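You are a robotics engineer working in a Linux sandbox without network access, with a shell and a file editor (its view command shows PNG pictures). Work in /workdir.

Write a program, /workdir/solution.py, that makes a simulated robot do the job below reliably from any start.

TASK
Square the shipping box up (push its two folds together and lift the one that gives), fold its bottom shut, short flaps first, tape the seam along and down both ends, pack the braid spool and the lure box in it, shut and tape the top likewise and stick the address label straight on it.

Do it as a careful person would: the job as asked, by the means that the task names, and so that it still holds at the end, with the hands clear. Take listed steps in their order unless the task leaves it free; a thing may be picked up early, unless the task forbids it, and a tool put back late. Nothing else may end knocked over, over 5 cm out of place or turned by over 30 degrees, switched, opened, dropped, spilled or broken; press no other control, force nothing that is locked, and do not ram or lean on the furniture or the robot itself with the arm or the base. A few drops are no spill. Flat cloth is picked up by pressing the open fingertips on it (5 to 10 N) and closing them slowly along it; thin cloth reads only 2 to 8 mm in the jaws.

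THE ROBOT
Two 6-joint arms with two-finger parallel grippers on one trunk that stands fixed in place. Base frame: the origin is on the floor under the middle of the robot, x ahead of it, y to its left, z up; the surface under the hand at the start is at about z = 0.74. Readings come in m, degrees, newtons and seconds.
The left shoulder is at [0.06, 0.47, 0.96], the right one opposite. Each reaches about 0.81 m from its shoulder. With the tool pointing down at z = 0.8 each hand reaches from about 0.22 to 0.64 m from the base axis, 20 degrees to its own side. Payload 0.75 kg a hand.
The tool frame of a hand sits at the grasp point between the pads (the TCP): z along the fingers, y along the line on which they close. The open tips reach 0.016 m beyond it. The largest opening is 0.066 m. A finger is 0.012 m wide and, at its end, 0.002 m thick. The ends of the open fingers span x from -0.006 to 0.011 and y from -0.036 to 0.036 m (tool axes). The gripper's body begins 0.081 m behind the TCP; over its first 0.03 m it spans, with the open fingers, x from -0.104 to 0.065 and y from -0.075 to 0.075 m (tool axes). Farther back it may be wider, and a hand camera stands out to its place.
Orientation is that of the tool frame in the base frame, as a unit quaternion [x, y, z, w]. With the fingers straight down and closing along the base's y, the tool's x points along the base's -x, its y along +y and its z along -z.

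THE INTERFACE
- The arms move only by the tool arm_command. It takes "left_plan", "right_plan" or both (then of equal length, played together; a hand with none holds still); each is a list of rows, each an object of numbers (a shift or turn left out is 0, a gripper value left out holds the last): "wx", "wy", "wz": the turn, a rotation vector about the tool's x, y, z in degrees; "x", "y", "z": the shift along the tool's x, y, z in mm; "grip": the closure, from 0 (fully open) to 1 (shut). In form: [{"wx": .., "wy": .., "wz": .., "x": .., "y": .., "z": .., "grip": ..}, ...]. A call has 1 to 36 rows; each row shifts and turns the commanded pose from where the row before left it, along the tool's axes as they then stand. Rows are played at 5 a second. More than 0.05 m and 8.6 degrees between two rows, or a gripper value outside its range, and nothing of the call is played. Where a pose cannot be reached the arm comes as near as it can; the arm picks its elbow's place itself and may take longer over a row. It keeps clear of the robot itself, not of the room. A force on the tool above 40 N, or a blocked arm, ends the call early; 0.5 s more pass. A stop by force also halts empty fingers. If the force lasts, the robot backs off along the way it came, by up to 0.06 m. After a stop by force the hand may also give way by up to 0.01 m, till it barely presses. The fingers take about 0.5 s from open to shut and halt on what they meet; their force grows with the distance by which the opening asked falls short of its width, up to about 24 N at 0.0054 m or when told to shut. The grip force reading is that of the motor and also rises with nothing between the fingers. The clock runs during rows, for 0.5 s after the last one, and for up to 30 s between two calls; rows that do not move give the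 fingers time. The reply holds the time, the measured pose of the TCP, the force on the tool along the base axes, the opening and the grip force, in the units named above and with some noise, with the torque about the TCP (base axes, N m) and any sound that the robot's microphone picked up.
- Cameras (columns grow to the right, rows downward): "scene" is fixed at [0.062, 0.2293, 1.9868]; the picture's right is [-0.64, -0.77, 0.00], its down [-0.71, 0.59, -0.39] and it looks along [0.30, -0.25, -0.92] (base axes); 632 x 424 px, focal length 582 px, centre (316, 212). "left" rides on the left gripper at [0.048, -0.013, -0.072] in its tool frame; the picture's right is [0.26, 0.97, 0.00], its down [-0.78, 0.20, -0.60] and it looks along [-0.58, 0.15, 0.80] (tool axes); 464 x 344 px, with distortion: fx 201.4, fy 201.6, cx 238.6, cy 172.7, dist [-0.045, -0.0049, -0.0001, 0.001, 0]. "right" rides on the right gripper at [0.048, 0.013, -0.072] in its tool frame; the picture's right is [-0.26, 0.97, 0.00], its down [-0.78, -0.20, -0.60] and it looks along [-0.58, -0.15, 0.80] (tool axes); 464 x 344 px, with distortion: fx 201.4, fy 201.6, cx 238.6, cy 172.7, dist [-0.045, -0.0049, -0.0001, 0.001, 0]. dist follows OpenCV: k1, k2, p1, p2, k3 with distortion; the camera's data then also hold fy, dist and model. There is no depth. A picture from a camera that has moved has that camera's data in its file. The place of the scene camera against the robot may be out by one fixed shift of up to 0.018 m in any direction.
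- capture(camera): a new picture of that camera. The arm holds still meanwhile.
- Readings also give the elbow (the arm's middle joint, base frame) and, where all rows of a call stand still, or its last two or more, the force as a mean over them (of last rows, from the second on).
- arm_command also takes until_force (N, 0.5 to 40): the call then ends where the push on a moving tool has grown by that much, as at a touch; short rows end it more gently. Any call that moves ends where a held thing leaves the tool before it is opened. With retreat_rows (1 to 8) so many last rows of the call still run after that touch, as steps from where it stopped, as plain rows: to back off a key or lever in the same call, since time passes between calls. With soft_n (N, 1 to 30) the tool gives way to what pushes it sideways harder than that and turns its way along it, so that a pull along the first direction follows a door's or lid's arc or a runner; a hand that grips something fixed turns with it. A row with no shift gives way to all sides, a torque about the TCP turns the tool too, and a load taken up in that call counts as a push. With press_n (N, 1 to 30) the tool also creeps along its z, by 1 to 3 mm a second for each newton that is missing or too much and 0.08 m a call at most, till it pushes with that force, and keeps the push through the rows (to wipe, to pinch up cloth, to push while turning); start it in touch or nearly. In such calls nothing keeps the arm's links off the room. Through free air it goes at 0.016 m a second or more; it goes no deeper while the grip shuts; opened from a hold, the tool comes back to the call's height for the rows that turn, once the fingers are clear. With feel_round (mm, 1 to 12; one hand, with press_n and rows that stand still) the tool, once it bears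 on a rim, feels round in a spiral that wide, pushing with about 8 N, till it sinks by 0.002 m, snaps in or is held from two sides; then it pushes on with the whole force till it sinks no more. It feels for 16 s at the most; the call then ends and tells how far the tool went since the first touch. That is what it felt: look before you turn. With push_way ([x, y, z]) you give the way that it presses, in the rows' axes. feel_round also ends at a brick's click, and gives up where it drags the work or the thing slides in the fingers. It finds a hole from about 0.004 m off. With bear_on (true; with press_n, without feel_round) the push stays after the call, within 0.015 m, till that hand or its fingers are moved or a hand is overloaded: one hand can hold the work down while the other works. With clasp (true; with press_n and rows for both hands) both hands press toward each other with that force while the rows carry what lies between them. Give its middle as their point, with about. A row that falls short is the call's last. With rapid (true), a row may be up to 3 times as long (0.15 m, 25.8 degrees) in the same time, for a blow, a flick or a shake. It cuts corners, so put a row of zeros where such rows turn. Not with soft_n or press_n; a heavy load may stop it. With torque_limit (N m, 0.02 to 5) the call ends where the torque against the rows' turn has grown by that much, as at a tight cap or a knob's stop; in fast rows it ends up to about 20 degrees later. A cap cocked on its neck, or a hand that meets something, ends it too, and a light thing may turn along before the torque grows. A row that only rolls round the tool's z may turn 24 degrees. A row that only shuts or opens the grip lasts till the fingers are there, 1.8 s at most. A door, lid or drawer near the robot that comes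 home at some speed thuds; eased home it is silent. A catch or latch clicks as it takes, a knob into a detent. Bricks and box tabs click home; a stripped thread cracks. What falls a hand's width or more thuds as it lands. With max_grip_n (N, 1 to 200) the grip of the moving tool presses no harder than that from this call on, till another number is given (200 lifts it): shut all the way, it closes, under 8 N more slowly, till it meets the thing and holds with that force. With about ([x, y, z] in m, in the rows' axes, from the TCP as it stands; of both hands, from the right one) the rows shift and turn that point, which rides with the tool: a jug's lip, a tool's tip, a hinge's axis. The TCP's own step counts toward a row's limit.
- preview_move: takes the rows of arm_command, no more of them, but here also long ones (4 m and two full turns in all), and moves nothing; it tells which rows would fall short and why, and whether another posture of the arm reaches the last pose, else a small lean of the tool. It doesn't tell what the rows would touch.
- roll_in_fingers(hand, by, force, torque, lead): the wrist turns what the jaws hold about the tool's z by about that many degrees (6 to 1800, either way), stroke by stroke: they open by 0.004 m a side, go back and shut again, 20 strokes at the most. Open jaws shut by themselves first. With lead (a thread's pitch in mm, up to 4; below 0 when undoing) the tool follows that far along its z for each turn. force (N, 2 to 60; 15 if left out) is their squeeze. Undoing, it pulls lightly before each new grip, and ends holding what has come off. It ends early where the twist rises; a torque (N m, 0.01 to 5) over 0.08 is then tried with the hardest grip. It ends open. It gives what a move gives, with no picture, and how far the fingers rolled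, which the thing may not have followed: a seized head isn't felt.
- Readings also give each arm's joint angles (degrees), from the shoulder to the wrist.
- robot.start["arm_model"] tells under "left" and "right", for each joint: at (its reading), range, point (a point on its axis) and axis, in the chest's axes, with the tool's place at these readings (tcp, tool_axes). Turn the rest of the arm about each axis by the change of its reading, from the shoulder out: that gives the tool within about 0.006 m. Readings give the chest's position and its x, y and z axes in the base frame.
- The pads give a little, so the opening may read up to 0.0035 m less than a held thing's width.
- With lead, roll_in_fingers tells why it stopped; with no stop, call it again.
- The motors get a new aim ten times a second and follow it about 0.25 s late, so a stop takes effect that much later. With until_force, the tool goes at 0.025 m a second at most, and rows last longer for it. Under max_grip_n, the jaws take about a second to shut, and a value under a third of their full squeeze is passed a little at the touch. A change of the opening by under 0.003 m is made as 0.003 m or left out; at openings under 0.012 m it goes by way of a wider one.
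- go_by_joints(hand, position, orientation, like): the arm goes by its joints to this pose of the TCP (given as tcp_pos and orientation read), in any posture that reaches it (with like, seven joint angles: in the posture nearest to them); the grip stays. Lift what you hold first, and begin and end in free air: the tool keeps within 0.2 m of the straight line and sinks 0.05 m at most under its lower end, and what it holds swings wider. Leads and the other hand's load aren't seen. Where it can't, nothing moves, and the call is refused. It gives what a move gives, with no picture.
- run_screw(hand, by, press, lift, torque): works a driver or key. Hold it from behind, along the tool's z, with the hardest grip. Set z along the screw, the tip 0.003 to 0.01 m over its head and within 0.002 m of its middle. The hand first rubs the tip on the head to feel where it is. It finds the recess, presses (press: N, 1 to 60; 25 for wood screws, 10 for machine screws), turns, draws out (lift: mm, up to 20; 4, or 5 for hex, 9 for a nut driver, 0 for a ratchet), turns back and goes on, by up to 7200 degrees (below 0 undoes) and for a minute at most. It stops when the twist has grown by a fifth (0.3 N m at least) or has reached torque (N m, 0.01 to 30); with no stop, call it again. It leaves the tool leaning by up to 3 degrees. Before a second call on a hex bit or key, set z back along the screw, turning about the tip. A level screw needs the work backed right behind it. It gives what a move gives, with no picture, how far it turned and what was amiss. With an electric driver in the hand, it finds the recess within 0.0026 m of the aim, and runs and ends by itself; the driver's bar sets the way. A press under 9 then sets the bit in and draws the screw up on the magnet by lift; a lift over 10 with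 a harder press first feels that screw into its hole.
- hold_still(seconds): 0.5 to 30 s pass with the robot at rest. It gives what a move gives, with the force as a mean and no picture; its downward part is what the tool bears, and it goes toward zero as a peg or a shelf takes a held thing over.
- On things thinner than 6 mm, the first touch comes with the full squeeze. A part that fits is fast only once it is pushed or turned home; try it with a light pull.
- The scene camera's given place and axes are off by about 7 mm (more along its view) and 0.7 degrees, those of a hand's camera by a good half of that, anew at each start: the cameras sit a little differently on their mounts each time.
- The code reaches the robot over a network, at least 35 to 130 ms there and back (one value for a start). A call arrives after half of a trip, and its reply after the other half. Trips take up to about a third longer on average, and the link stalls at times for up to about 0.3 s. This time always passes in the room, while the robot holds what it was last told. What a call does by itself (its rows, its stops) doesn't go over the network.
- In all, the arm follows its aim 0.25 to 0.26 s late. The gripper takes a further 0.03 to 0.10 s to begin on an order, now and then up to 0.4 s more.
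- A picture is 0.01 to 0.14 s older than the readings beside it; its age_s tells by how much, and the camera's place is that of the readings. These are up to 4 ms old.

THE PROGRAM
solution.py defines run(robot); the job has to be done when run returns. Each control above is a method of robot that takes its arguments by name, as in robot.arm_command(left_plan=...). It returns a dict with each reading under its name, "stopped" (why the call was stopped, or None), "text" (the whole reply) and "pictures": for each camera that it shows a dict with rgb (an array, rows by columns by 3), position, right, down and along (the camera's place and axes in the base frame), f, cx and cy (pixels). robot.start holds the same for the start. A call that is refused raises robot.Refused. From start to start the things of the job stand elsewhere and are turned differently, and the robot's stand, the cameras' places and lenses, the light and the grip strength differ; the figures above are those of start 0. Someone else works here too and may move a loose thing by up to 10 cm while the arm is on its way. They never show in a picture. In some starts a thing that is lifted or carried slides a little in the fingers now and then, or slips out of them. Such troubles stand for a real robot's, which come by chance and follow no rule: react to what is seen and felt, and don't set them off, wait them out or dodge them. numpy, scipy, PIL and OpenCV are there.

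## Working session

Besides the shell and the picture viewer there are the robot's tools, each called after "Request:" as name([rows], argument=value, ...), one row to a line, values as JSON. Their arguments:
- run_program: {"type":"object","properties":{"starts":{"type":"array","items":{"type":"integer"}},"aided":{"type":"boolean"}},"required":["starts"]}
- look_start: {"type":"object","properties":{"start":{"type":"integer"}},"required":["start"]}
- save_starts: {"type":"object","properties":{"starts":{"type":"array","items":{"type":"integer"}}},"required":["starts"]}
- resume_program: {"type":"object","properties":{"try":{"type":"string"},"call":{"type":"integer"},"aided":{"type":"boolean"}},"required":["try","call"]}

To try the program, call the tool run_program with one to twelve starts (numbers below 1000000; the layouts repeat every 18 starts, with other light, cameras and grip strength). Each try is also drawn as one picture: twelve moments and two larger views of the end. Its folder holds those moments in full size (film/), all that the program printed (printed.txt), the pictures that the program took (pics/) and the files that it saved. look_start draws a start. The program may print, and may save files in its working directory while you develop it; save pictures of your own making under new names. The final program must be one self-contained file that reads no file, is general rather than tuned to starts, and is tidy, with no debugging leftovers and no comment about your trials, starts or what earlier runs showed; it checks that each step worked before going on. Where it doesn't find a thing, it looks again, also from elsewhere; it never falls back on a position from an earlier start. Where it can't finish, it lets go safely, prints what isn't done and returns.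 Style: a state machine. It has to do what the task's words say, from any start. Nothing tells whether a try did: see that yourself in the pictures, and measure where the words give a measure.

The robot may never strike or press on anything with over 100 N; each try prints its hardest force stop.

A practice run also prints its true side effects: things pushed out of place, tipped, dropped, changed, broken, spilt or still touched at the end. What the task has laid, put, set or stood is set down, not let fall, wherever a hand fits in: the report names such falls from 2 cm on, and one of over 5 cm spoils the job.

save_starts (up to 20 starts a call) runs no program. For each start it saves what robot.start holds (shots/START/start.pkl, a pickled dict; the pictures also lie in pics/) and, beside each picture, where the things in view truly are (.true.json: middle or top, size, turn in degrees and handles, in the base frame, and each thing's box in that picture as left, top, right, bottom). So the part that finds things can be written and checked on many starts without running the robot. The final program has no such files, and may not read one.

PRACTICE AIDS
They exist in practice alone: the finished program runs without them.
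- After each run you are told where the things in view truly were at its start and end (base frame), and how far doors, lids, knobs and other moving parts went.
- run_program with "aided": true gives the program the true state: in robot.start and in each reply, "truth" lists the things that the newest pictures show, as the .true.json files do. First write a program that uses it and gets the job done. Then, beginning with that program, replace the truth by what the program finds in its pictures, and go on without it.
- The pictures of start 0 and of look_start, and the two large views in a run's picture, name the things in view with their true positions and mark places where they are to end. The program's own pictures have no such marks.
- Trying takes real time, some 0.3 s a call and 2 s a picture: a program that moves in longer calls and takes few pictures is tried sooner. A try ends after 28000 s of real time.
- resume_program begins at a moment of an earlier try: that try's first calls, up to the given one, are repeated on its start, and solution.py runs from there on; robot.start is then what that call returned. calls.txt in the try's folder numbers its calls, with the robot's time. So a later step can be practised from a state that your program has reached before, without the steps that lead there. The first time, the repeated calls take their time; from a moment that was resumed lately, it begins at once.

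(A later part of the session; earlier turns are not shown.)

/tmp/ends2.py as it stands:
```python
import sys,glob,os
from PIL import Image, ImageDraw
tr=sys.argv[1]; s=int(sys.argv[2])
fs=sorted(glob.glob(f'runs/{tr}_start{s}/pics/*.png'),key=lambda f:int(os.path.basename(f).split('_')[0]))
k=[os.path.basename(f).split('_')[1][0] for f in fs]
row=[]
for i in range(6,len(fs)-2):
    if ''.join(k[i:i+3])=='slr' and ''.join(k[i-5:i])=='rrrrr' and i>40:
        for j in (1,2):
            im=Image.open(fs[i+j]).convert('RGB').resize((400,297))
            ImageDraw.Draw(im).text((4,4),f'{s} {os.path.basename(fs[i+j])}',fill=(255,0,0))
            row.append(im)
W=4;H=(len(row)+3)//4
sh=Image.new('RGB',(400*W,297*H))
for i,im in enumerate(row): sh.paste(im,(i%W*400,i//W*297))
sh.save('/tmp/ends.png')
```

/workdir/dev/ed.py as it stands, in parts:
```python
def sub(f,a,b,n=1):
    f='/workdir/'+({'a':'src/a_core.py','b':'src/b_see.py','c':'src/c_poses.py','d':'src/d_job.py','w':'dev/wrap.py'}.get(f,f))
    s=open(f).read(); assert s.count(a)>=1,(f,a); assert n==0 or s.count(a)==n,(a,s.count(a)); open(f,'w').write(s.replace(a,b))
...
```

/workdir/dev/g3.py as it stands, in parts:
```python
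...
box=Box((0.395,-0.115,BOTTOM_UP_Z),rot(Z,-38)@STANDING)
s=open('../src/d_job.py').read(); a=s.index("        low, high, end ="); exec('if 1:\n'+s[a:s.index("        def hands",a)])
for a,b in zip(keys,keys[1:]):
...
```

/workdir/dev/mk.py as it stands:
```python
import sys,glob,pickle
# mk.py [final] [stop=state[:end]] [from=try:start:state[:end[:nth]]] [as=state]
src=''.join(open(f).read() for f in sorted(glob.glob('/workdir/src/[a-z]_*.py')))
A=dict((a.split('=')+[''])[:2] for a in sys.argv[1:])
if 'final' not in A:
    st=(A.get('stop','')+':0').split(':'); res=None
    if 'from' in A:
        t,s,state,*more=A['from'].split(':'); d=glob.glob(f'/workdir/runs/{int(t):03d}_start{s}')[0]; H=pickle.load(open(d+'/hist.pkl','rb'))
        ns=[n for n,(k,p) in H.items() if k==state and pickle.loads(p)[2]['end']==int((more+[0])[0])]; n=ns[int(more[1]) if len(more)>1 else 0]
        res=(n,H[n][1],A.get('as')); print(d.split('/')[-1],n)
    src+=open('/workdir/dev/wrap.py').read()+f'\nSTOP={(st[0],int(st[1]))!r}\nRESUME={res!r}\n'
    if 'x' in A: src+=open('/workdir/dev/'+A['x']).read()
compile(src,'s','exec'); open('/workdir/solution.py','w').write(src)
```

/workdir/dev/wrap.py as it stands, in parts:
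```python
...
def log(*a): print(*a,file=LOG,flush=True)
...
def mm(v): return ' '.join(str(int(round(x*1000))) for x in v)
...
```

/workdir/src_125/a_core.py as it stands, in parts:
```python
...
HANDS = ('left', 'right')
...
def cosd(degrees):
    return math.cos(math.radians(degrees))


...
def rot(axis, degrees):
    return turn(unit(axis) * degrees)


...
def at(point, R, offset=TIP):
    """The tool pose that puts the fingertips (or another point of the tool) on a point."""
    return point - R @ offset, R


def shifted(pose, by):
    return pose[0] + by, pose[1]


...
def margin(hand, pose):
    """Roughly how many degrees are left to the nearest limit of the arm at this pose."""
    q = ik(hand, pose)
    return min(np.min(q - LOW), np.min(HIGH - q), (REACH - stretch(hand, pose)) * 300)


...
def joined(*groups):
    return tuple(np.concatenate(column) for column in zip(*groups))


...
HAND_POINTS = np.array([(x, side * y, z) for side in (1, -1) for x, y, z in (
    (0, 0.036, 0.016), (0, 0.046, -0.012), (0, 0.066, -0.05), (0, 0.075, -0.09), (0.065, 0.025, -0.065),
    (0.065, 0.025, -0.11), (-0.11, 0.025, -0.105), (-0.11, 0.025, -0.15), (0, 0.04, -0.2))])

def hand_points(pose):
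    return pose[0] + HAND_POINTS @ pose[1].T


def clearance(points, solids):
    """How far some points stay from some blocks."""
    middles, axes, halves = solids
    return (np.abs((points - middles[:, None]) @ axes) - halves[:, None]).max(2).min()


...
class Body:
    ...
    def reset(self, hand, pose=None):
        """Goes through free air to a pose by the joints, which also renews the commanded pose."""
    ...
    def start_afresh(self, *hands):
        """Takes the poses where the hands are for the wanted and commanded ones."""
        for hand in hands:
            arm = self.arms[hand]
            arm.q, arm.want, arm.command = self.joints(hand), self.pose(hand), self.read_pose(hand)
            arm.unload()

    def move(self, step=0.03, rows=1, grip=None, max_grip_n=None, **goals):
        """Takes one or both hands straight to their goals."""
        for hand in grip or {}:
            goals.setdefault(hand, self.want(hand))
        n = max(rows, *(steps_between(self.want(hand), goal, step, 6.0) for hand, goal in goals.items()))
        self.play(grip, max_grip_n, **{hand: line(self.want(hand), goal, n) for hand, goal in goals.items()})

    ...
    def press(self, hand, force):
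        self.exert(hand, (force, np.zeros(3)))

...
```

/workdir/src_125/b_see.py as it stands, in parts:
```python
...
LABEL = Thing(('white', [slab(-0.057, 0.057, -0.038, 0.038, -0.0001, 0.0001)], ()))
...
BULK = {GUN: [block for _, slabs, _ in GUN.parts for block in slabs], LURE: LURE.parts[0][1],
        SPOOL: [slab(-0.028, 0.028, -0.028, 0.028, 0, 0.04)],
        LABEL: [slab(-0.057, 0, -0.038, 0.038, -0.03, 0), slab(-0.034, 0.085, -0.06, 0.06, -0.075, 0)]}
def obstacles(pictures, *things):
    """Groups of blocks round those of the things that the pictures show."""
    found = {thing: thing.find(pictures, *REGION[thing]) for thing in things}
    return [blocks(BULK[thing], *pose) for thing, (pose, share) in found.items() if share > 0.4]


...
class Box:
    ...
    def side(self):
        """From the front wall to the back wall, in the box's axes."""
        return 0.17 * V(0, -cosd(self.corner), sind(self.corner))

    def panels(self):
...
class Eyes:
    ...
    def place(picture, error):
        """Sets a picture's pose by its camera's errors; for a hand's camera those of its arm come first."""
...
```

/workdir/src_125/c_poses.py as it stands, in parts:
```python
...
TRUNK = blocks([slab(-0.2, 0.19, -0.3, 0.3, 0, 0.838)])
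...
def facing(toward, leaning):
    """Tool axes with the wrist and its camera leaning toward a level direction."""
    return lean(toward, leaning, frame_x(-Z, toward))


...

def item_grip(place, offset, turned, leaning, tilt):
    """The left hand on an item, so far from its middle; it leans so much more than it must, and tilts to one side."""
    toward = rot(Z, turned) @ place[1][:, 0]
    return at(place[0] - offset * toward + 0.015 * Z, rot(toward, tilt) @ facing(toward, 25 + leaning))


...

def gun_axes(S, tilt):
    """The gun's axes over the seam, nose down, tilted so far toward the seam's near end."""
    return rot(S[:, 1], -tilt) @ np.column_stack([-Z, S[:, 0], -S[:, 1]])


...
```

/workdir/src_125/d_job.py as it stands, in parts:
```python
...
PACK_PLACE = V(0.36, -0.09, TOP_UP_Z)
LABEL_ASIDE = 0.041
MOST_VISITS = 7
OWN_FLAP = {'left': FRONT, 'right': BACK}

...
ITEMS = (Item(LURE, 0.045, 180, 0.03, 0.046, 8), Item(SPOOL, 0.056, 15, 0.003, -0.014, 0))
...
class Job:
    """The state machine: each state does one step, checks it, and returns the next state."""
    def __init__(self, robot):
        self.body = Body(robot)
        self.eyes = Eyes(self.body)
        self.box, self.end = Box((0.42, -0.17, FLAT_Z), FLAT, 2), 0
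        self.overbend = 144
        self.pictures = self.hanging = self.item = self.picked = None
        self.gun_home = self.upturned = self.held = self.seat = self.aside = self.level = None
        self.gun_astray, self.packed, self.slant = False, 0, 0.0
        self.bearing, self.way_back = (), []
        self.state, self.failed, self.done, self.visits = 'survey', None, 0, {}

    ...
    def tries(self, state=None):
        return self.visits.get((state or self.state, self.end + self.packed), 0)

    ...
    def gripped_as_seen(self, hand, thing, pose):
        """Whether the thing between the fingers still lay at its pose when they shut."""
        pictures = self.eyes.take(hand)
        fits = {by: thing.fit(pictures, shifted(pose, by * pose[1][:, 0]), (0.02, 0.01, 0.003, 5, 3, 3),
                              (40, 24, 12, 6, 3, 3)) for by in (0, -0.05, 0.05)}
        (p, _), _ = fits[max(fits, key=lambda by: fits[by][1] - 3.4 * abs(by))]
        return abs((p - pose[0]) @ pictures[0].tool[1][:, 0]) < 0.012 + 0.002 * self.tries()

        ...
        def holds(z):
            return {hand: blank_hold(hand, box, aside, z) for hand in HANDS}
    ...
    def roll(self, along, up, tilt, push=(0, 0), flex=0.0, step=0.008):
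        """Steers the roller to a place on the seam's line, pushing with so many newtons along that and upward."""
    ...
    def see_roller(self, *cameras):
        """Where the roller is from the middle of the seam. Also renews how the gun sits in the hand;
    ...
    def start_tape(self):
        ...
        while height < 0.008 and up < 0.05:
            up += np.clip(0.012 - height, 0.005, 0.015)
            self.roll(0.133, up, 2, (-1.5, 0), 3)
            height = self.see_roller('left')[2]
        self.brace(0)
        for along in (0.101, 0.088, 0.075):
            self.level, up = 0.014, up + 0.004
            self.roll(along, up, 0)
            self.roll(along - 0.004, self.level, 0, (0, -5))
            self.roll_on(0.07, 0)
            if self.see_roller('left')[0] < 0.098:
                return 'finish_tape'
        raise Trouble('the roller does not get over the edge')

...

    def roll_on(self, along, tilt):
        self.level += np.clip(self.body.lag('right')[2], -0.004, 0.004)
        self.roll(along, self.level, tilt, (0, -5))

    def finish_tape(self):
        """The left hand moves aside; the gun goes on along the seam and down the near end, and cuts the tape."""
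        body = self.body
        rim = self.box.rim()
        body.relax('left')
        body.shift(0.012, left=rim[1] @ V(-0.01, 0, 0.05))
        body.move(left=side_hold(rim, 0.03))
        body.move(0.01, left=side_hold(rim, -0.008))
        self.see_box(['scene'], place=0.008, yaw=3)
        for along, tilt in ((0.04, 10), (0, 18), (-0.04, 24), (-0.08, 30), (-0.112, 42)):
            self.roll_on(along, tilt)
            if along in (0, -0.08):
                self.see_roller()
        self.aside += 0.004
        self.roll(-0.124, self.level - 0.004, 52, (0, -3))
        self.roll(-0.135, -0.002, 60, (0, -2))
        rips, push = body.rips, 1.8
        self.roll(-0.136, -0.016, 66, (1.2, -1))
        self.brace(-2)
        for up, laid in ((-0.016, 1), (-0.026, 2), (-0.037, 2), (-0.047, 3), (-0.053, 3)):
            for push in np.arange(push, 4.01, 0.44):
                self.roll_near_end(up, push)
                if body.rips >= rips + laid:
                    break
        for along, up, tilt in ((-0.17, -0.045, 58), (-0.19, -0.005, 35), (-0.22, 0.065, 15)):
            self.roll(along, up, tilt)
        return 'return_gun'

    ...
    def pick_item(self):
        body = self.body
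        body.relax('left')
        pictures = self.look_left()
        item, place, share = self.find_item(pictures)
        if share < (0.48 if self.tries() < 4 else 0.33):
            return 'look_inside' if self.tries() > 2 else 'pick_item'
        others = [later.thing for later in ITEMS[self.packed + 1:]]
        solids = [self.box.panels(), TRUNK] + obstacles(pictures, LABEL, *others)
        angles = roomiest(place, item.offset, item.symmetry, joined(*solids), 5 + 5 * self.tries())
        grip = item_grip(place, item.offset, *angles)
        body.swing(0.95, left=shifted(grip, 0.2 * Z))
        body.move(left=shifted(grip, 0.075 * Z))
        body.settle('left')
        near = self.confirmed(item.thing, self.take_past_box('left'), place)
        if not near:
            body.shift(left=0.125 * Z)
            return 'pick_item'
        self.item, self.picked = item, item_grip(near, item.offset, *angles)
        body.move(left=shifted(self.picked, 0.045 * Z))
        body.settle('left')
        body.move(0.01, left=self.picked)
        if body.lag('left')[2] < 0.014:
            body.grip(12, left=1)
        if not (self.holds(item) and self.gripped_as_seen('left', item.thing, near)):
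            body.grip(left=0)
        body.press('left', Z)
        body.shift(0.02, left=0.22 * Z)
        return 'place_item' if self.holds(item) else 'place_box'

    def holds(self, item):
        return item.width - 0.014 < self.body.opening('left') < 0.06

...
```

```bash
cd /workdir && python3 - <<'EOF'
def sub(f,a,b):
    s=open(f).read(); assert s.count(a)==1,(a,s.count(a)); open(f,'w').write(s.replace(a,b))
sub('src/a_core.py','''    (0, 0.036, 0.016), (0, 0.046, -0.012), (0, 0.066, -0.05), (0, 0.075, -0.09), (0.065, 0.025, -0.065),
    (0.065, 0.025, -0.11), (-0.11, 0.025, -0.105), (-0.11, 0.025, -0.15), (0, 0.04, -0.2))])''',
'''    (0, 0.036, 0.016), (0, 0.046, -0.012), (0, 0.056, -0.031), (0, 0.066, -0.05), (0, 0.075, -0.09),
    (0.065, 0.025, -0.065), (0.065, 0.025, -0.11), (-0.11, 0.025, -0.105), (-0.11, 0.025, -0.15), (0, 0.04, -0.2))])''')
s=open('src/c_poses.py').read()
a=s[s.index('def item_grip'):s.index('def gun_axes')]
sub('src/c_poses.py',a,'''def item_grip(place, offset, turned, leaning, tilt, aside):
    """The left hand on an item, so far from its middle; it leans so much more than it must, and tilts to one side."""
    toward = rot(Z, turned) @ place[1][:, 0]
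    point = place[0] - offset * toward + aside * np.cross(Z, toward) + 0.015 * Z
    return at(point, rot(toward, tilt) @ facing(toward, 25 + leaning))


def roomiest(item, place, solids, enough):
    """The manner of gripping an item that has the most room, to the blocks and to the arm's limits."""
    def room(manner):
        pose = item_grip(place, item.offset, *manner)
        free = 1000 * min(clearance(hand_points(pose) + up * Z, solids) for up in (0, 0.025, 0.05))
        limits = min(margin('left', pose), margin('left', shifted(pose, 0.15 * Z)))
        awry = 0.025 * (manner[1] ** 2 + manner[2] ** 2) + 400 * abs(manner[3])
        return min(free, 2 * limits, enough) + 0.1 * min(free, 25) + 0.05 * limits - awry
    play = (0.056 - item.width) / 2
    manners = itertools.product(range(0, 360, item.symmetry), (0, 7, 14), range(-21, 22, 7), {0, play, -play})
    return max(manners, key=room)


def way_out(bulk, place, grip, solids):
    """The level shift after which a gripped item and the hand rise past the blocks with room to spare."""
    middle, _, half = bulk
    rim = np.array([middle + half * (x, y, 1) for x in np.linspace(-1, 1, 7) for y in (-1, 1)])
    points = np.vstack([place[0] + rim @ place[1].T, hand_points(grip)])

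    def room(by):
        free = min(clearance(points + by + up * Z, solids) for up in np.arange(0, 0.1, 0.02))
        return min(free, 0.015, margin('left', shifted(grip, by)) / 500) - 0.2 * np.linalg.norm(by)
    return max((rot(Z, angle) @ X * far for far in (0, 0.015, 0.03, 0.045) for angle in range(0, 360, 45)), key=room)


''')
J='src/d_job.py'
sub(J,'''        solids = [self.box.panels(), TRUNK] + obstacles(pictures, LABEL, *others)
        angles = roomiest(place, item.offset, item.symmetry, joined(*solids), 5 + 5 * self.tries())
        grip = item_grip(place, item.offset, *angles)
''','''        solids = joined(self.box.panels(), TRUNK, *obstacles(pictures, LABEL, *others))
        manner = roomiest(item, place, solids, 5 + 5 * self.tries())
        grip = item_grip(place, item.offset, *manner)
        out = way_out(*BULK[ITEMS[self.packed].thing], place, grip, solids)
''')
sub(J,'item_grip(near, item.offset, *angles)','item_grip(near, item.offset, *manner)')
sub(J,'''        if not (self.holds(item) and self.gripped_as_seen('left', item.thing, near)):
            body.grip(left=0)
        body.press('left', Z)
''','''        if not (self.holds(item) and self.gripped_as_seen('left', item.thing, near)):
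            body.grip(left=0)
        elif out.any():
            self.picked = shifted(self.picked, out)
            body.move(0.008, 3, left=shifted(self.picked, 0.01 * Z))
        body.press('left', Z)
''')
sub(J,'MOST_VISITS = 7','MOST_VISITS = 10')
sub(J,'''LABEL_ASIDE = 0.041
''','''LABEL_ASIDE = 0.041
SEAM = ((0.07, 0), (0.04, 10), (0, 18), (-0.04, 24), (-0.08, 30), (-0.112, 42))  # the roller's stops, with the tilt
''')
sub(J,"        self.overbend = 144\n","        self.overbend, self.roller_force = 144, 6\n")
sub(J,"        self.roll(along, self.level, tilt, (0, -5))\n",'''        self.roll(along, self.level, tilt, (0, -self.roller_force))

    def roll_seam(self):
        """Rolls along the seam. Where no tape is heard to come off the roll, goes back and presses harder."""
        stop = 1
        while stop < len(SEAM):
            rips = self.body.rips
            self.roll_on(*SEAM[stop])
            silent = self.body.rips == rips
            if silent or stop in (2, 4):
                self.see_roller()
            if silent and self.roller_force < 12:
                stop = max(stop - 2, 0)
                along, tilt = SEAM[stop]
                self.roll(along, self.level + 0.002, tilt)
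                self.roller_force += 2
                self.roll(along - 0.004, self.level, tilt, (0, -self.roller_force))
            stop += 1
''')
sub(J,'''        for along, tilt in ((0.04, 10), (0, 18), (-0.04, 24), (-0.08, 30), (-0.112, 42)):
            self.roll_on(along, tilt)
            if along in (0, -0.08):
                self.see_roller()
''','''        self.roll_seam()
''')
EOF
cat > dev/x_f.py <<'EOF'

_ft=Job.finish_tape
def ft(self):
    self.roller_force=FORCE; return _ft(self)
Job.finish_tape=ft
_ro=Job.roll_on
def ro(self,*a):
    _ro(self,*a); log('      force',self.roller_force,'level',round(self.level*1000))
Job.roll_on=ro
FORCE=2
EOF
python3 dev/mk.py from=128:216:finish_tape:0 x=x_f.py stop=turn_over:0
```

```text
128_start216 266
```

Request:
resume_program(try="128_start216", call=266, aided=true)

```text
start 216: the program ran to its end; ended at 634 s after 62 calls; force stops 0; side effects: none; picture: runs/134_start216/film.png
truly, at the start (base frame, m): braid spool middle [0.358, 0.067, 0.76], turned -87.0 degrees; shipping box inside top [0.355, -0.09, 0.828], turned -90.0 degrees; lure box middle [0.29, 0.14, 0.757], turned -87.0 degrees; address label middle [0.52, 0.14, 0.815], turned -90.0 degrees; shipping box back wall middle [0.4, -0.26, 0.752], turned to 178.0 degrees (shut 90.0, open 0.0); shipping box back bottom flap middle [0.306, -0.26, 0.752], turned to 0.0 degrees (shut 90.0, open 0.0); shipping box back top flap middle [0.494, -0.26, 0.752], turned to 0.0 degrees (shut 90.0, open 0.0); shipping box front bottom flap middle [0.306, -0.09, 0.742], turned to 0.0 degrees (shut 90.0, open 0.0); shipping box left wall middle [0.4, -0.055, 0.749], turned to 2.0 degrees (shut 90.0, open 0.0); shipping box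 left bottom flap middle [0.31, -0.055, 0.749], turned to 0.0 degrees (shut 90.0, open 0.0); shipping box front top flap middle [0.494, -0.09, 0.742], turned to 0.0 degrees (shut 90.0, open 0.0); shipping box left top flap middle [0.49, -0.055, 0.749], turned to 0.0 degrees (shut 90.0, open 0.0); label feeder middle [0.546, 0.14, 0.777], turned -90.0 degrees; red tape gun middle [0.414, -0.491, 0.769], turned 10.0 degrees; leaflet middle [0.734, -0.175, 0.873], turned -90.0 degrees
truly, at the end (base frame, m): shipping box middle [0.447, -0.031, 0.876], turned 144.0 degrees; braid spool middle [0.358, 0.068, 0.76], turned -87.0 degrees; shipping box inside top [0.396, -0.101, 0.921], turned 144.0 degrees; lure box middle [0.29, 0.14, 0.757], turned -87.0 degrees; address label middle [0.52, 0.14, 0.815], turned -90.0 degrees; shipping box left bottom flap middle [0.458, -0.145, 0.923], turned to 90.0 degrees (shut 90.0, open 0.0); shipping box left wall middle [0.493, -0.172, 0.876], turned to 88.1 degrees (shut 90.0, open 0.0); shipping box right bottom flap middle [0.33, -0.055, 0.923], turned to 90.0 degrees (shut 90.0, open 0.0); shipping box right wall middle [0.295, -0.028, 0.876], turned to 88.1 degrees (shut 90.0, open 0.0); shipping box back bottom flap middle [0.366, -0.133, 0.927], turned to 90.2 degrees (shut 90.0, open 0.0); shipping box front bottom flap middle [0.422, -0.066, 0.927], turned to 90.3 degrees (shut 90.0, open 0.0); shipping box back wall middle [0.341, -0.168, 0.876], turned to 91.9 degrees (shut 90.0, open 0.0); shipping box left top flap middle [0.493, -0.172, 0.787], turned to -1.2 degrees (shut 90.0, open 0.0); shipping box right top flap middle [0.296, -0.028, 0.787], turned to 0.7 degrees (shut 90.0, open 0.0); leaflet middle [0.734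, -0.175, 0.873], turned -90.0 degrees; shipping box back top flap middle [0.341, -0.168, 0.783], turned to 1.0 degrees (shut 90.0, open 0.0)
truly, parts that move: shipping box back wall turns from 90 (shut) to 0 (open) degrees: 178 at the start, 45 to 178 on the way, 91.9 at the end; shipping box back bottom flap turns from 90 (shut) to 0 (open) degrees: 0 at the start, -12.1 to 90.3 on the way, 90.2 at the end; shipping box back top flap turns from 90 (shut) to 0 (open) degrees: 0 at the start, -1.6 to 2.8 on the way, 1 at the end; shipping box front bottom flap turns from 90 (shut) to 0 (open) degrees: 0 at the start, -11.2 to 90.3 on the way, 90.3 at the end; shipping box left wall turns from 90 (shut) to 0 (open) degrees: 2 at the start, 2 to 135 on the way, 88.1 at the end; shipping box left bottom flap turns from 90 (shut) to 0 (open) degrees: 0 at the start, 0 to 144.2 on the way, 90 at the end; shipping box front top flap turns from 90 (shut) to 0 (open) degrees: 0 at the start, -0.6 to 6.4 on the way, 1.2 at the end; shipping box left top flap turns from 90 (shut) to 0 (open) degrees: 0 at the start, -1.6 to 0 on the way, -1.2 at the end
Not done: pack the box, fold the top shut, tape the top, stick the label on
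```

```bash
cd /workdir && dev/S 134; dev/R 134 216 270 300
```

```text
216: FiTa266 ReGu308 ChGu321 ChTa323 TuOv328 #328 | Not done: pack the box, fold the top shut, tape the top, stick the label on
      seen 388 -103 876 y-37 c88 [90 90 90 90 0 0 0 0]
#271 |r 426 -117 1142 e 0 -1 -2 w21.8 Q 42 2 15 tilt 11 off 0 || 393 -103 876 y-36 c88 [90 90 90 90 -1 ? 3 1]
      force 2 level 13
      roller 45 6 12 held 13 0 4 42 aside 1
#273 |r 479 -156 1145 e 0 -1 2 w21.8 Q 73 6 21 tilt 1 off 1 || 393 -103 876 y-36 c88 [90 90 90 90 ? ? ? 1]
#274 |r 476 -155 1139 e 2 -1 -2 w21.8 Q 72 0 15 tilt 1 off -0
#275 |r 426 -119 1142 e 1 -2 -1 w21.8 Q 43 1 15 tilt 11 off 0 <rip, rip>
      force 4 level 11
#276 |r 371 -79 1140 e 0 -3 0 w21.8 Q 0 0 15 tilt 18 off -0 <rip>
      force 4 level 10
      roller 4 4 13 held 13 0 4 42 aside 3
#278 |r 322 -40 1136 e 0 -1 1 w21.8 Q -43 5 15 tilt 24 off 1 <rip>
      force 4 level 10
#279 |r 275 -4 1130 e 1 -1 0 w21.8 Q -82 3 15 tilt 30 off -0 <rip, rip>
      force 4 level 11
      roller -78 9 15 held 13 0 4 42 aside 1
#281 |r 218 36 1112 e 1 -2 2 w21.8 Q -117 0 14 tilt 42 off -1 <rip>
      force 4 level 11
#282 |r 185 66 1081 e -2 0 -4 w21.8 Q -135 4 2 tilt 51 off -1
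#283 |r 161 82 1054 e -1 -2 -2 w21.8 Q -143 3 -6 tilt 59 off -0
#284 |r 157 89 1025 e 7 -3 1 w21.8 Q -136 1 -15 tilt 66 off -2
#285 |l 404 -29 947 e 0 -3 16
#286 |r 155 89 1021 e 5 -3 3 w21.8 Q -136 0 -15 tilt 68 off -2
      roller -130 7 -11 held 13 0 4 42 aside 5
#288 |r 155 89 1019 e 4 -3 1 w21.8 Q -137 0 -17 tilt 67 off -2
      roller -129 5 -13 held 13 0 4 42 aside 6
#290 |r 155 89 1018 e 3 -2 0 w21.8 Q -137 0 -18 tilt 67 off -2 <rip>
      roller -128 7 -13 held 13 0 4 42 aside 6
#292 |r 155 89 1012 e 3 -3 4 w21.8 Q -136 -1 -24 tilt 67 off -2
      roller -129 4 -21 held 13 0 4 42 aside 6
#294 |r 155 88 1010 e 2 -3 2 w22.1 Q -137 -1 -28 tilt 67 off -2
      roller -126 1 -23 held 13 0 4 42 aside 6
#296 |r 155 88 1008 e 1 -2 -1 w22.1 Q -137 -2 -30 tilt 67 off -2 || 393 -103 876 y-36 c88 [90 90 90 90 -1 ? ? 1]
      roller -126 7 -25 held 13 0 4 42 aside 7
#298 |r 155 87 1005 e 0 -2 -3 w22.1 Q -137 -4 -33 tilt 67 off -3
      roller -124 3 -27 held 13 0 4 42 aside 7
#300 |r 156 87 1001 e 0 -3 4 w22.1 Q -136 -4 -38 tilt 66 off -3 <rip>
```

```bash
cd /workdir && sed -i 's/^FORCE=2/FORCE=12/' dev/x_f.py && python3 dev/mk.py from=128:216:finish_tape:0 x=x_f.py stop=turn_over:0
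```

```text
128_start216 266
```

Request:
resume_program(try="128_start216", call=266, aided=true)

```text
start 216: the program ran to its end; ended at 628 s after 58 calls; force stops 0; side effects: none; picture: runs/135_start216/film.png
truly, at the start (base frame, m): braid spool middle [0.358, 0.067, 0.76], turned -87.0 degrees; shipping box inside top [0.355, -0.09, 0.828], turned -90.0 degrees; lure box middle [0.29, 0.14, 0.757], turned -87.0 degrees; address label middle [0.52, 0.14, 0.815], turned -90.0 degrees; shipping box back wall middle [0.4, -0.26, 0.752], turned to 178.0 degrees (shut 90.0, open 0.0); shipping box back bottom flap middle [0.306, -0.26, 0.752], turned to 0.0 degrees (shut 90.0, open 0.0); shipping box back top flap middle [0.494, -0.26, 0.752], turned to 0.0 degrees (shut 90.0, open 0.0); shipping box front bottom flap middle [0.306, -0.09, 0.742], turned to 0.0 degrees (shut 90.0, open 0.0); shipping box left wall middle [0.4, -0.055, 0.749], turned to 2.0 degrees (shut 90.0, open 0.0); shipping box left bottom flap middle [0.31, -0.055, 0.749], turned to 0.0 degrees (shut 90.0, open 0.0); shipping box front top flap middle [0.494, -0.09, 0.742], turned to 0.0 degrees (shut 90.0, open 0.0); shipping box left top flap middle [0.49, -0.055, 0.749], turned to 0.0 degrees (shut 90.0, open 0.0); label feeder middle [0.546, 0.14, 0.777], turned -90.0 degrees; red tape gun middle [0.414, -0.491, 0.769], turned 10.0 degrees; leaflet middle [0.734, -0.175, 0.873], turned -90.0 degrees
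truly, at the end (base frame, m): shipping box middle [0.447, -0.031, 0.876], turned 144.0 degrees; braid spool middle [0.358, 0.068, 0.76], turned -87.0 degrees; shipping box inside top [0.396, -0.101, 0.921], turned 144.0 degrees; lure box middle [0.29, 0.14, 0.757], turned -87.0 degrees; address label middle [0.52, 0.14, 0.815], turned -90.0 degrees; shipping box left bottom flap middle [0.459, -0.145, 0.923], turned to 90.0 degrees (shut 90.0, open 0.0); shipping box left wall middle [0.493, -0.172, 0.876], turned to 88.1 degrees (shut 90.0, open 0.0); shipping box right bottom flap middle [0.33, -0.055, 0.923], turned to 90.0 degrees (shut 90.0, open 0.0); shipping box right wall middle [0.295, -0.028, 0.876], turned to 88.1 degrees (shut 90.0, open 0.0); shipping box back bottom flap middle [0.366, -0.134, 0.927], turned to 90.2 degrees (shut 90.0, open 0.0); shipping box front bottom flap middle [0.422, -0.066, 0.927], turned to 90.3 degrees (shut 90.0, open 0.0); shipping box back wall middle [0.341, -0.169, 0.876], turned to 91.9 degrees (shut 90.0, open 0.0); shipping box left top flap middle [0.493, -0.172, 0.787], turned to -1.2 degrees (shut 90.0, open 0.0); shipping box right top flap middle [0.296, -0.029, 0.787], turned to 0.7 degrees (shut 90.0, open 0.0); leaflet middle [0.734, -0.175, 0.873], turned -90.0 degrees; shipping box back top flap middle [0.341, -0.168, 0.783], turned to 1.0 degrees (shut 90.0, open 0.0)
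truly, parts that move: shipping box back wall turns from 90 (shut) to 0 (open) degrees: 178 at the start, 91.9 to 178 on the way, 91.9 at the end; shipping box back bottom flap turns from 90 (shut) to 0 (open) degrees: 0 at the start, 0 to 90.3 on the way, 90.2 at the end; shipping box back top flap turns from 90 (shut) to 0 (open) degrees: 0 at the start, 0 to 1 on the way, 1 at the end; shipping box front bottom flap turns from 90 (shut) to 0 (open) degrees: 0 at the start, 0 to 90.3 on the way, 90.3 at the end; shipping box left wall turns from 90 (shut) to 0 (open) degrees: 2 at the start, 2 to 88.1 on the way, 88.1 at the end; shipping box left bottom flap turns from 90 (shut) to 0 (open) degrees: 0 at the start, 0 to 90.1 on the way, 90 at the end; shipping box front top flap turns from 90 (shut) to 0 (open) degrees: 0 at the start, -0.9 to 1.4 on the way, 1.4 at the end; shipping box left top flap turns from 90 (shut) to 0 (open) degrees: 0 at the start, -1.2 to 0 on the way, -1.2 at the end
Not done: pack the box, fold the top shut, tape the top, stick the label on
```

```bash
cd /workdir && dev/S 135; grep -v 'cap\|fit\|roller' runs/135_start216/log.txt | sed -n '6,32p' | sed -E 's/ t[0-9]+ \|r [-0-9 ]*e/ e/; s/ up -1.*//' | cut -c1-130; cat > dev/x_again.py <<'EOF'

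def again(self):
    self.body.start_afresh(*HANDS)
    for h in HANDS: self.body.reset(h)
    return 'place_box'
Job.again=again
_rm=roomiest
def roomiest(*a):
    r=_rm(*a); log('      manner',r); return r
_wo=way_out
def way_out(*a):
    r=_wo(*a); log('      out',mm(r)); return r
EOF
python3 dev/mk.py from=128:222:pick_item:1 as=again x=x_again.py stop=shut_end:1
```

```text
216: FiTa266 ReGu304 ChGu317 ChTa319 TuOv324 #324 | Not done: pack the box, fold the top shut, tape the top, stick the label on
#271 e -1 -7 -3 F 5 2 8 w21.8 g32 GUN 12 2 -2 psi 41 de 0 Q 45 -6 15 tilt 11 off -1
    !! None ['heard: rip']
      force 12 level 13
#272 e 5 -8 -1 F -1 -5 8 w21.8 g33 GUN 11 3 -3 psi 42 de 2 Q 15 0 15 tilt 21 off -2
    !! None ['heard: rip']
      force 12 level 10
#274 e 6 -5 0 F 0 -6 5 w22.1 g32 GUN 11 4 -4 psi 43 de 2 Q -29 4 15 tilt 26 off -2
    !! None ['heard: rip']
      force 12 level 8
#275 e 5 -4 0 F 1 -4 5 w22.1 g34 GUN 12 4 -4 psi 43 de 4 Q -70 2 15 tilt 33 off -2
    !! None ['heard: rip']
      force 12 level 8
#277 e 4 -2 -4 F 1 -9 3 w23.1 g33 GUN 12 5 -4 psi 43 de 6 Q -103 -1 14 tilt 46 off -2
    !! None ['heard: rip, rip']
      force 12 level 8
#278 e -2 0 -2 F 1 -6 -4 w21.8 g32 GUN 12 5 -5 psi 43 de 0 Q -136 0 2 tilt 51 off -2
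#279 e 0 0 -4 F 2 -12 -5 w21.8 g33 GUN 12 5 -5 psi 43 de -0 Q -146 -2 -9 tilt 59 off -2 || 392 -104 876 yaw -36
#280 e 7 -4 -1 F 2 -12 -4 w21.8 g33 GUN 11 5 -5 psi 43 de 1 Q -136 -1 -15 tilt 67 off -3 || 393 -104 876 yaw -36
#281 t557 |l 403 -29 947 e 0 -4 16 F 0 1 15 w66.0 g1
#282 e 5 -3 1 F 2 -11 -4 w21.8 g32 GUN 11 5 -6 psi 43 de -0 Q -137 -1 -15 tilt 68 off -3
#284 e 4 -2 1 F -3 3 -3 w21.8 g33 GUN 12 4 -6 psi 43 de -0 Q -137 -2 -15 tilt 68 off -3
#286 e 3 -2 -5 F -6 15 -5 w21.8 g33 GUN 11 4 -6 psi 43 de -2 Q -138 -1 -22 tilt 67 off -2
    !! None ['heard: rip']
#288 e 3 -3 3 F -3 4 -1 w21.8 g33 GUN 11 4 -5 psi 43 de -1 Q -136 -2 -25 tilt 67 off -3 || 393 -104 876 yaw -36
#290 e 2 -2 -1 F -4 -1 -4 w21.8 g33 GUN 11 5 -6 psi 43 de -1 Q -137 0 -28 tilt 67 off -2 || 393 -104 876 yaw -36
#292 e 2 -2 -1 F -8 14 -4 w22.1 g33 GUN 11 5 -6 psi 43 de -2 Q -137 -2 -30 tilt 67 off -3 || 393 -104 876 yaw -36
#294 e 1 -1 -2 F -9 16 -5 w22.1 g32 GUN 10 5 -6 psi 43 de -2 Q -137 -2 -31 tilt 67 off -3
128_start222 302
```

Request:
resume_program(try="127_start222", call=316, aided=true)

```text
start 222: the program ran to its end; ended at 769 s after 64 calls; force stops 0; side effects: none; picture: runs/136_start222/film.png
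truly, at the start (base frame, m): shipping box middle [0.329, -0.102, 0.742], turned -75.0 degrees; braid spool middle [0.303, 0.188, 0.76], turned 84.0 degrees; shipping box inside top [0.286, -0.114, 0.828], turned -75.0 degrees; lure box middle [0.405, 0.12, 0.757], turned -109.0 degrees; address label middle [0.552, 0.164, 0.815], turned -93.0 degrees; shipping box left wall middle [0.32, -0.069, 0.749], turned to 2.0 degrees (shut 90.0, open 0.0); shipping box left bottom flap middle [0.233, -0.092, 0.749], turned to 0.0 degrees (shut 90.0, open 0.0); shipping box front bottom flap middle [0.239, -0.127, 0.742], turned to 0.0 degrees (shut 90.0, open 0.0); shipping box left top flap middle [0.407, -0.045, 0.749], turned to 0.0 degrees (shut 90.0, open 0.0); shipping box front top flap middle [0.42, -0.078, 0.742], turned to 0.0 degrees (shut 90.0, open 0.0); shipping box back wall middle [0.374, -0.266, 0.752], turned to 178.0 degrees (shut 90.0, open 0.0); label feeder middle [0.578, 0.163, 0.777], turned -93.0 degrees; shipping box back bottom flap middle [0.283, -0.291, 0.752], turned to 0.0 degrees (shut 90.0, open 0.0); shipping box back top flap middle [0.464, -0.242, 0.752], turned to 0.0 degrees (shut 90.0, open 0.0); black crank grip middle [0.43, 0.485, 0.766], turned -90.0 degrees; leaflet middle [0.713, -0.15, 0.873], turned -94.0 degrees
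truly, at the end (base frame, m): shipping box middle [0.365, -0.003, 0.792], turned 0.0 degrees; braid spool middle [0.353, -0.117, 0.766], turned 83.0 degrees; shipping box inside top [0.364, -0.09, 0.748], turned 0.0 degrees; lure box middle [0.423, -0.088, 0.765], turned -92.0 degrees; address label middle [0.552, 0.164, 0.815], turned -93.0 degrees; shipping box front top flap middle [0.365, -0.003, 0.886], turned to 0.4 degrees (shut 90.0, open 0.0); shipping box back top flap middle [0.37, -0.176, 0.886], turned to 0.7 degrees (shut 90.0, open 0.0); shipping box left top flap middle [0.244, -0.089, 0.882], turned to -1.2 degrees (shut 90.0, open 0.0); shipping box right top flap middle [0.489, -0.09, 0.882], turned to 0.7 degrees (shut 90.0, open 0.0); shipping box back wall middle [0.37, -0.176, 0.792], turned to 92.1 degrees (shut 90.0, open 0.0); shipping box left wall middle [0.245, -0.089, 0.792], turned to 87.9 degrees (shut 90.0, open 0.0); shipping box right wall middle [0.489, -0.09, 0.792], turned to 87.9 degrees (shut 90.0, open 0.0); shipping box front bottom flap middle [0.364, -0.046, 0.742], turned to 90.2 degrees (shut 90.0, open 0.0); shipping box left bottom flap middle [0.289, -0.088, 0.746], turned to 89.9 degrees (shut 90.0, open 0.0); shipping box back bottom flap middle [0.37, -0.133, 0.742], turned to 90.1 degrees (shut 90.0, open 0.0); shipping box right bottom flap middle [0.446, -0.092, 0.746], turned to 89.9 degrees (shut 90.0, open 0.0)
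truly, parts that move: shipping box left wall turns from 90 (shut) to 0 (open) degrees: 2 at the start, 2 to 135 on the way, 87.9 at the end; shipping box left bottom flap turns from 90 (shut) to 0 (open) degrees: 0 at the start, 0 to 143.9 on the way, 89.9 at the end; shipping box front bottom flap turns from 90 (shut) to 0 (open) degrees: 0 at the start, -11.1 to 90.3 on the way, 90.2 at the end; shipping box left top flap turns from 90 (shut) to 0 (open) degrees: 0 at the start, -1.5 to 0 on the way, -1.2 at the end; shipping box front top flap turns from 90 (shut) to 0 (open) degrees: 0 at the start, -1.4 to 6.5 on the way, 0.4 at the end; shipping box back wall turns from 90 (shut) to 0 (open) degrees: 178 at the start, 45 to 178 on the way, 92.1 at the end; shipping box back bottom flap turns from 90 (shut) to 0 (open) degrees: 0 at the start, -13.4 to 90.3 on the way, 90.1 at the end; shipping box back top flap turns from 90 (shut) to 0 (open) degrees: 0 at the start, -1.7 to 3.8 on the way, 0.7 at the end
Not done: fold the top shut, tape the top, stick the label on
```

```bash
cd /workdir && dev/S 136; C=90 dev/R 136 222 308 328
```

```text
222: Ag302 PlBo304 (T-60,0,Fa) PiIt309 PlIt325 PiIt339 PlIt352 ShEn366 #366 | Not done: fold the top shut, tape the top, stick the label on
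      seen 367 -87 793 y0 c92 [1 3 2 -1 90 90 90 90]
      TAPE missing -60 0 False
#309 |r 300 -521 1079 e 0 -1 -1 || 367 -90 792 y-0 c92 [0 1 1 -1 90 90 ? 90]
== pick_item end 1
#310 |l 361 245 1019 e 1 1 2 B 303 188 760 y84 t0 L 454 163 757 y-111 t0 || 367 -90 792 y-
      thing 452 165 740 69
      thing 547 164 815 -3
      thing 301 191 740 0
      manner (0, 0, -21, 0.005500000000000001)
      out -11 11 0
#313 |l 435 147 971 e 1 0 2 || 367 -90 792 y-0 c92 [0 1 1 -1 90 90 ? 90]
#314 |l 435 148 844 e 1 1 1 || 367 -89 792 y-0 c92 [0 1 1 -1 90 90 90 90]
#315 |l 435 148 844 e 1 1 1
#316 |l 433 148 842 e -1 1 -1
      thing 451 164 740 70
#318 |l 435 147 813 e 2 1 0 || 367 -90 793 y-0 c92 [0 1 ? -1 90 90 90 90]
#319 |l 432 146 812 e -1 0 -2
#320 |l 431 145 811 e -2 0 -2
#321 |l 432 147 769 e -1 1 1
#322 |l 435 146 769 e 1 0 0 w49.9 L 451 165 759 y-113 t4
      GAS left -3/0.66 -45/0.49 62/0.62 True
#324 |l 422 157 776 e -1 0 -3 w46.8 L 440 174 763 y-115 t11
#325 |l 424 157 997 e 1 1 -2 w46.6 L 443 174 985 y-115 t11 || 367 -90 792 y-0 c92 [0 1 1 -
== place_item end 1
#326 |l 408 -19 991 e -2 -1 2 w46.6 L 415 0 974 y-95 t10 || 367 -89 792 y-0 c92 [0 1 1 -1 
      seen 368 -87 793 y-0 c92 [1 3 2 -1 90 90 90 90]
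```

```bash
cd /workdir && python3 - <<'EOF'
def sub(f,a,b):
    s=open(f).read(); assert s.count(a)==1,(a,s.count(a)); open(f,'w').write(s.replace(a,b))
J='src/d_job.py'
sub(J,"self.overbend, self.roller_force = 144, 6","self.overbend, self.roller_force = 144, 7")
sub(J,'''    def roll_on(self, along, tilt):
''','''    def bear_down(self, along, tilt):
        self.roll(along, self.level, tilt, (0, -self.roller_force * cosd(tilt)))

    def roll_on(self, along, tilt):
''')
sub(J,"        self.roll(along, self.level, tilt, (0, -self.roller_force))\n","        self.bear_down(along, tilt)\n")
sub(J,"self.roll(along - 0.004, self.level, tilt, (0, -self.roller_force))","self.bear_down(along - 0.004, tilt)")
sub(J,"self.roll(along - 0.004, self.level, 0, (0, -5))","self.bear_down(along - 0.004, 0)")
EOF
python3 /tmp/ends2.py 127 217; python3 -c "
from PIL import Image
im=Image.open('/tmp/ends.png'); im.resize((im.width*3//4,im.height*3//4)).save('/tmp/ends.png')"; dev/W near 125 128 | cut -c1-210
```

```text
(no output)
```

View /tmp/ends.png

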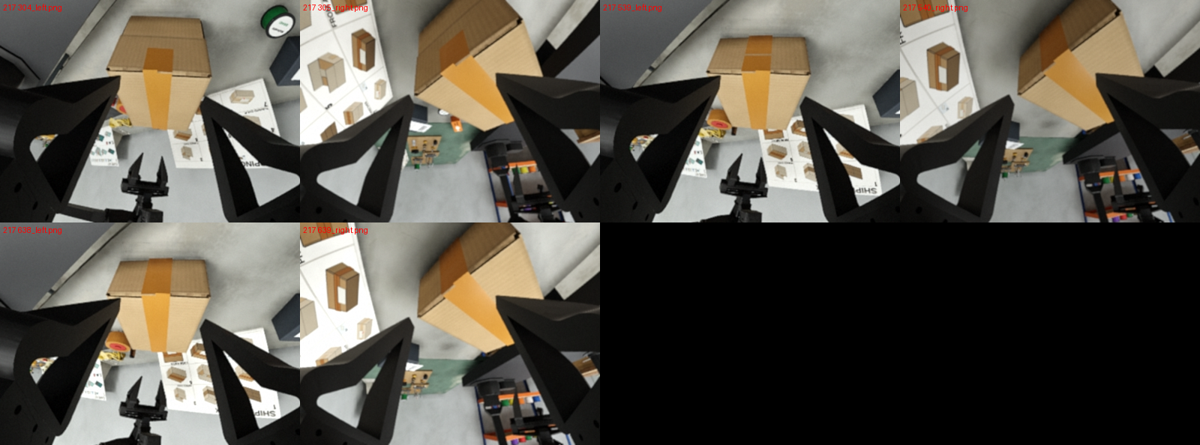

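```bash
cd /workdir && cp -r src src_137 && python3 dev/mk.py
```

```text
(no output)
```

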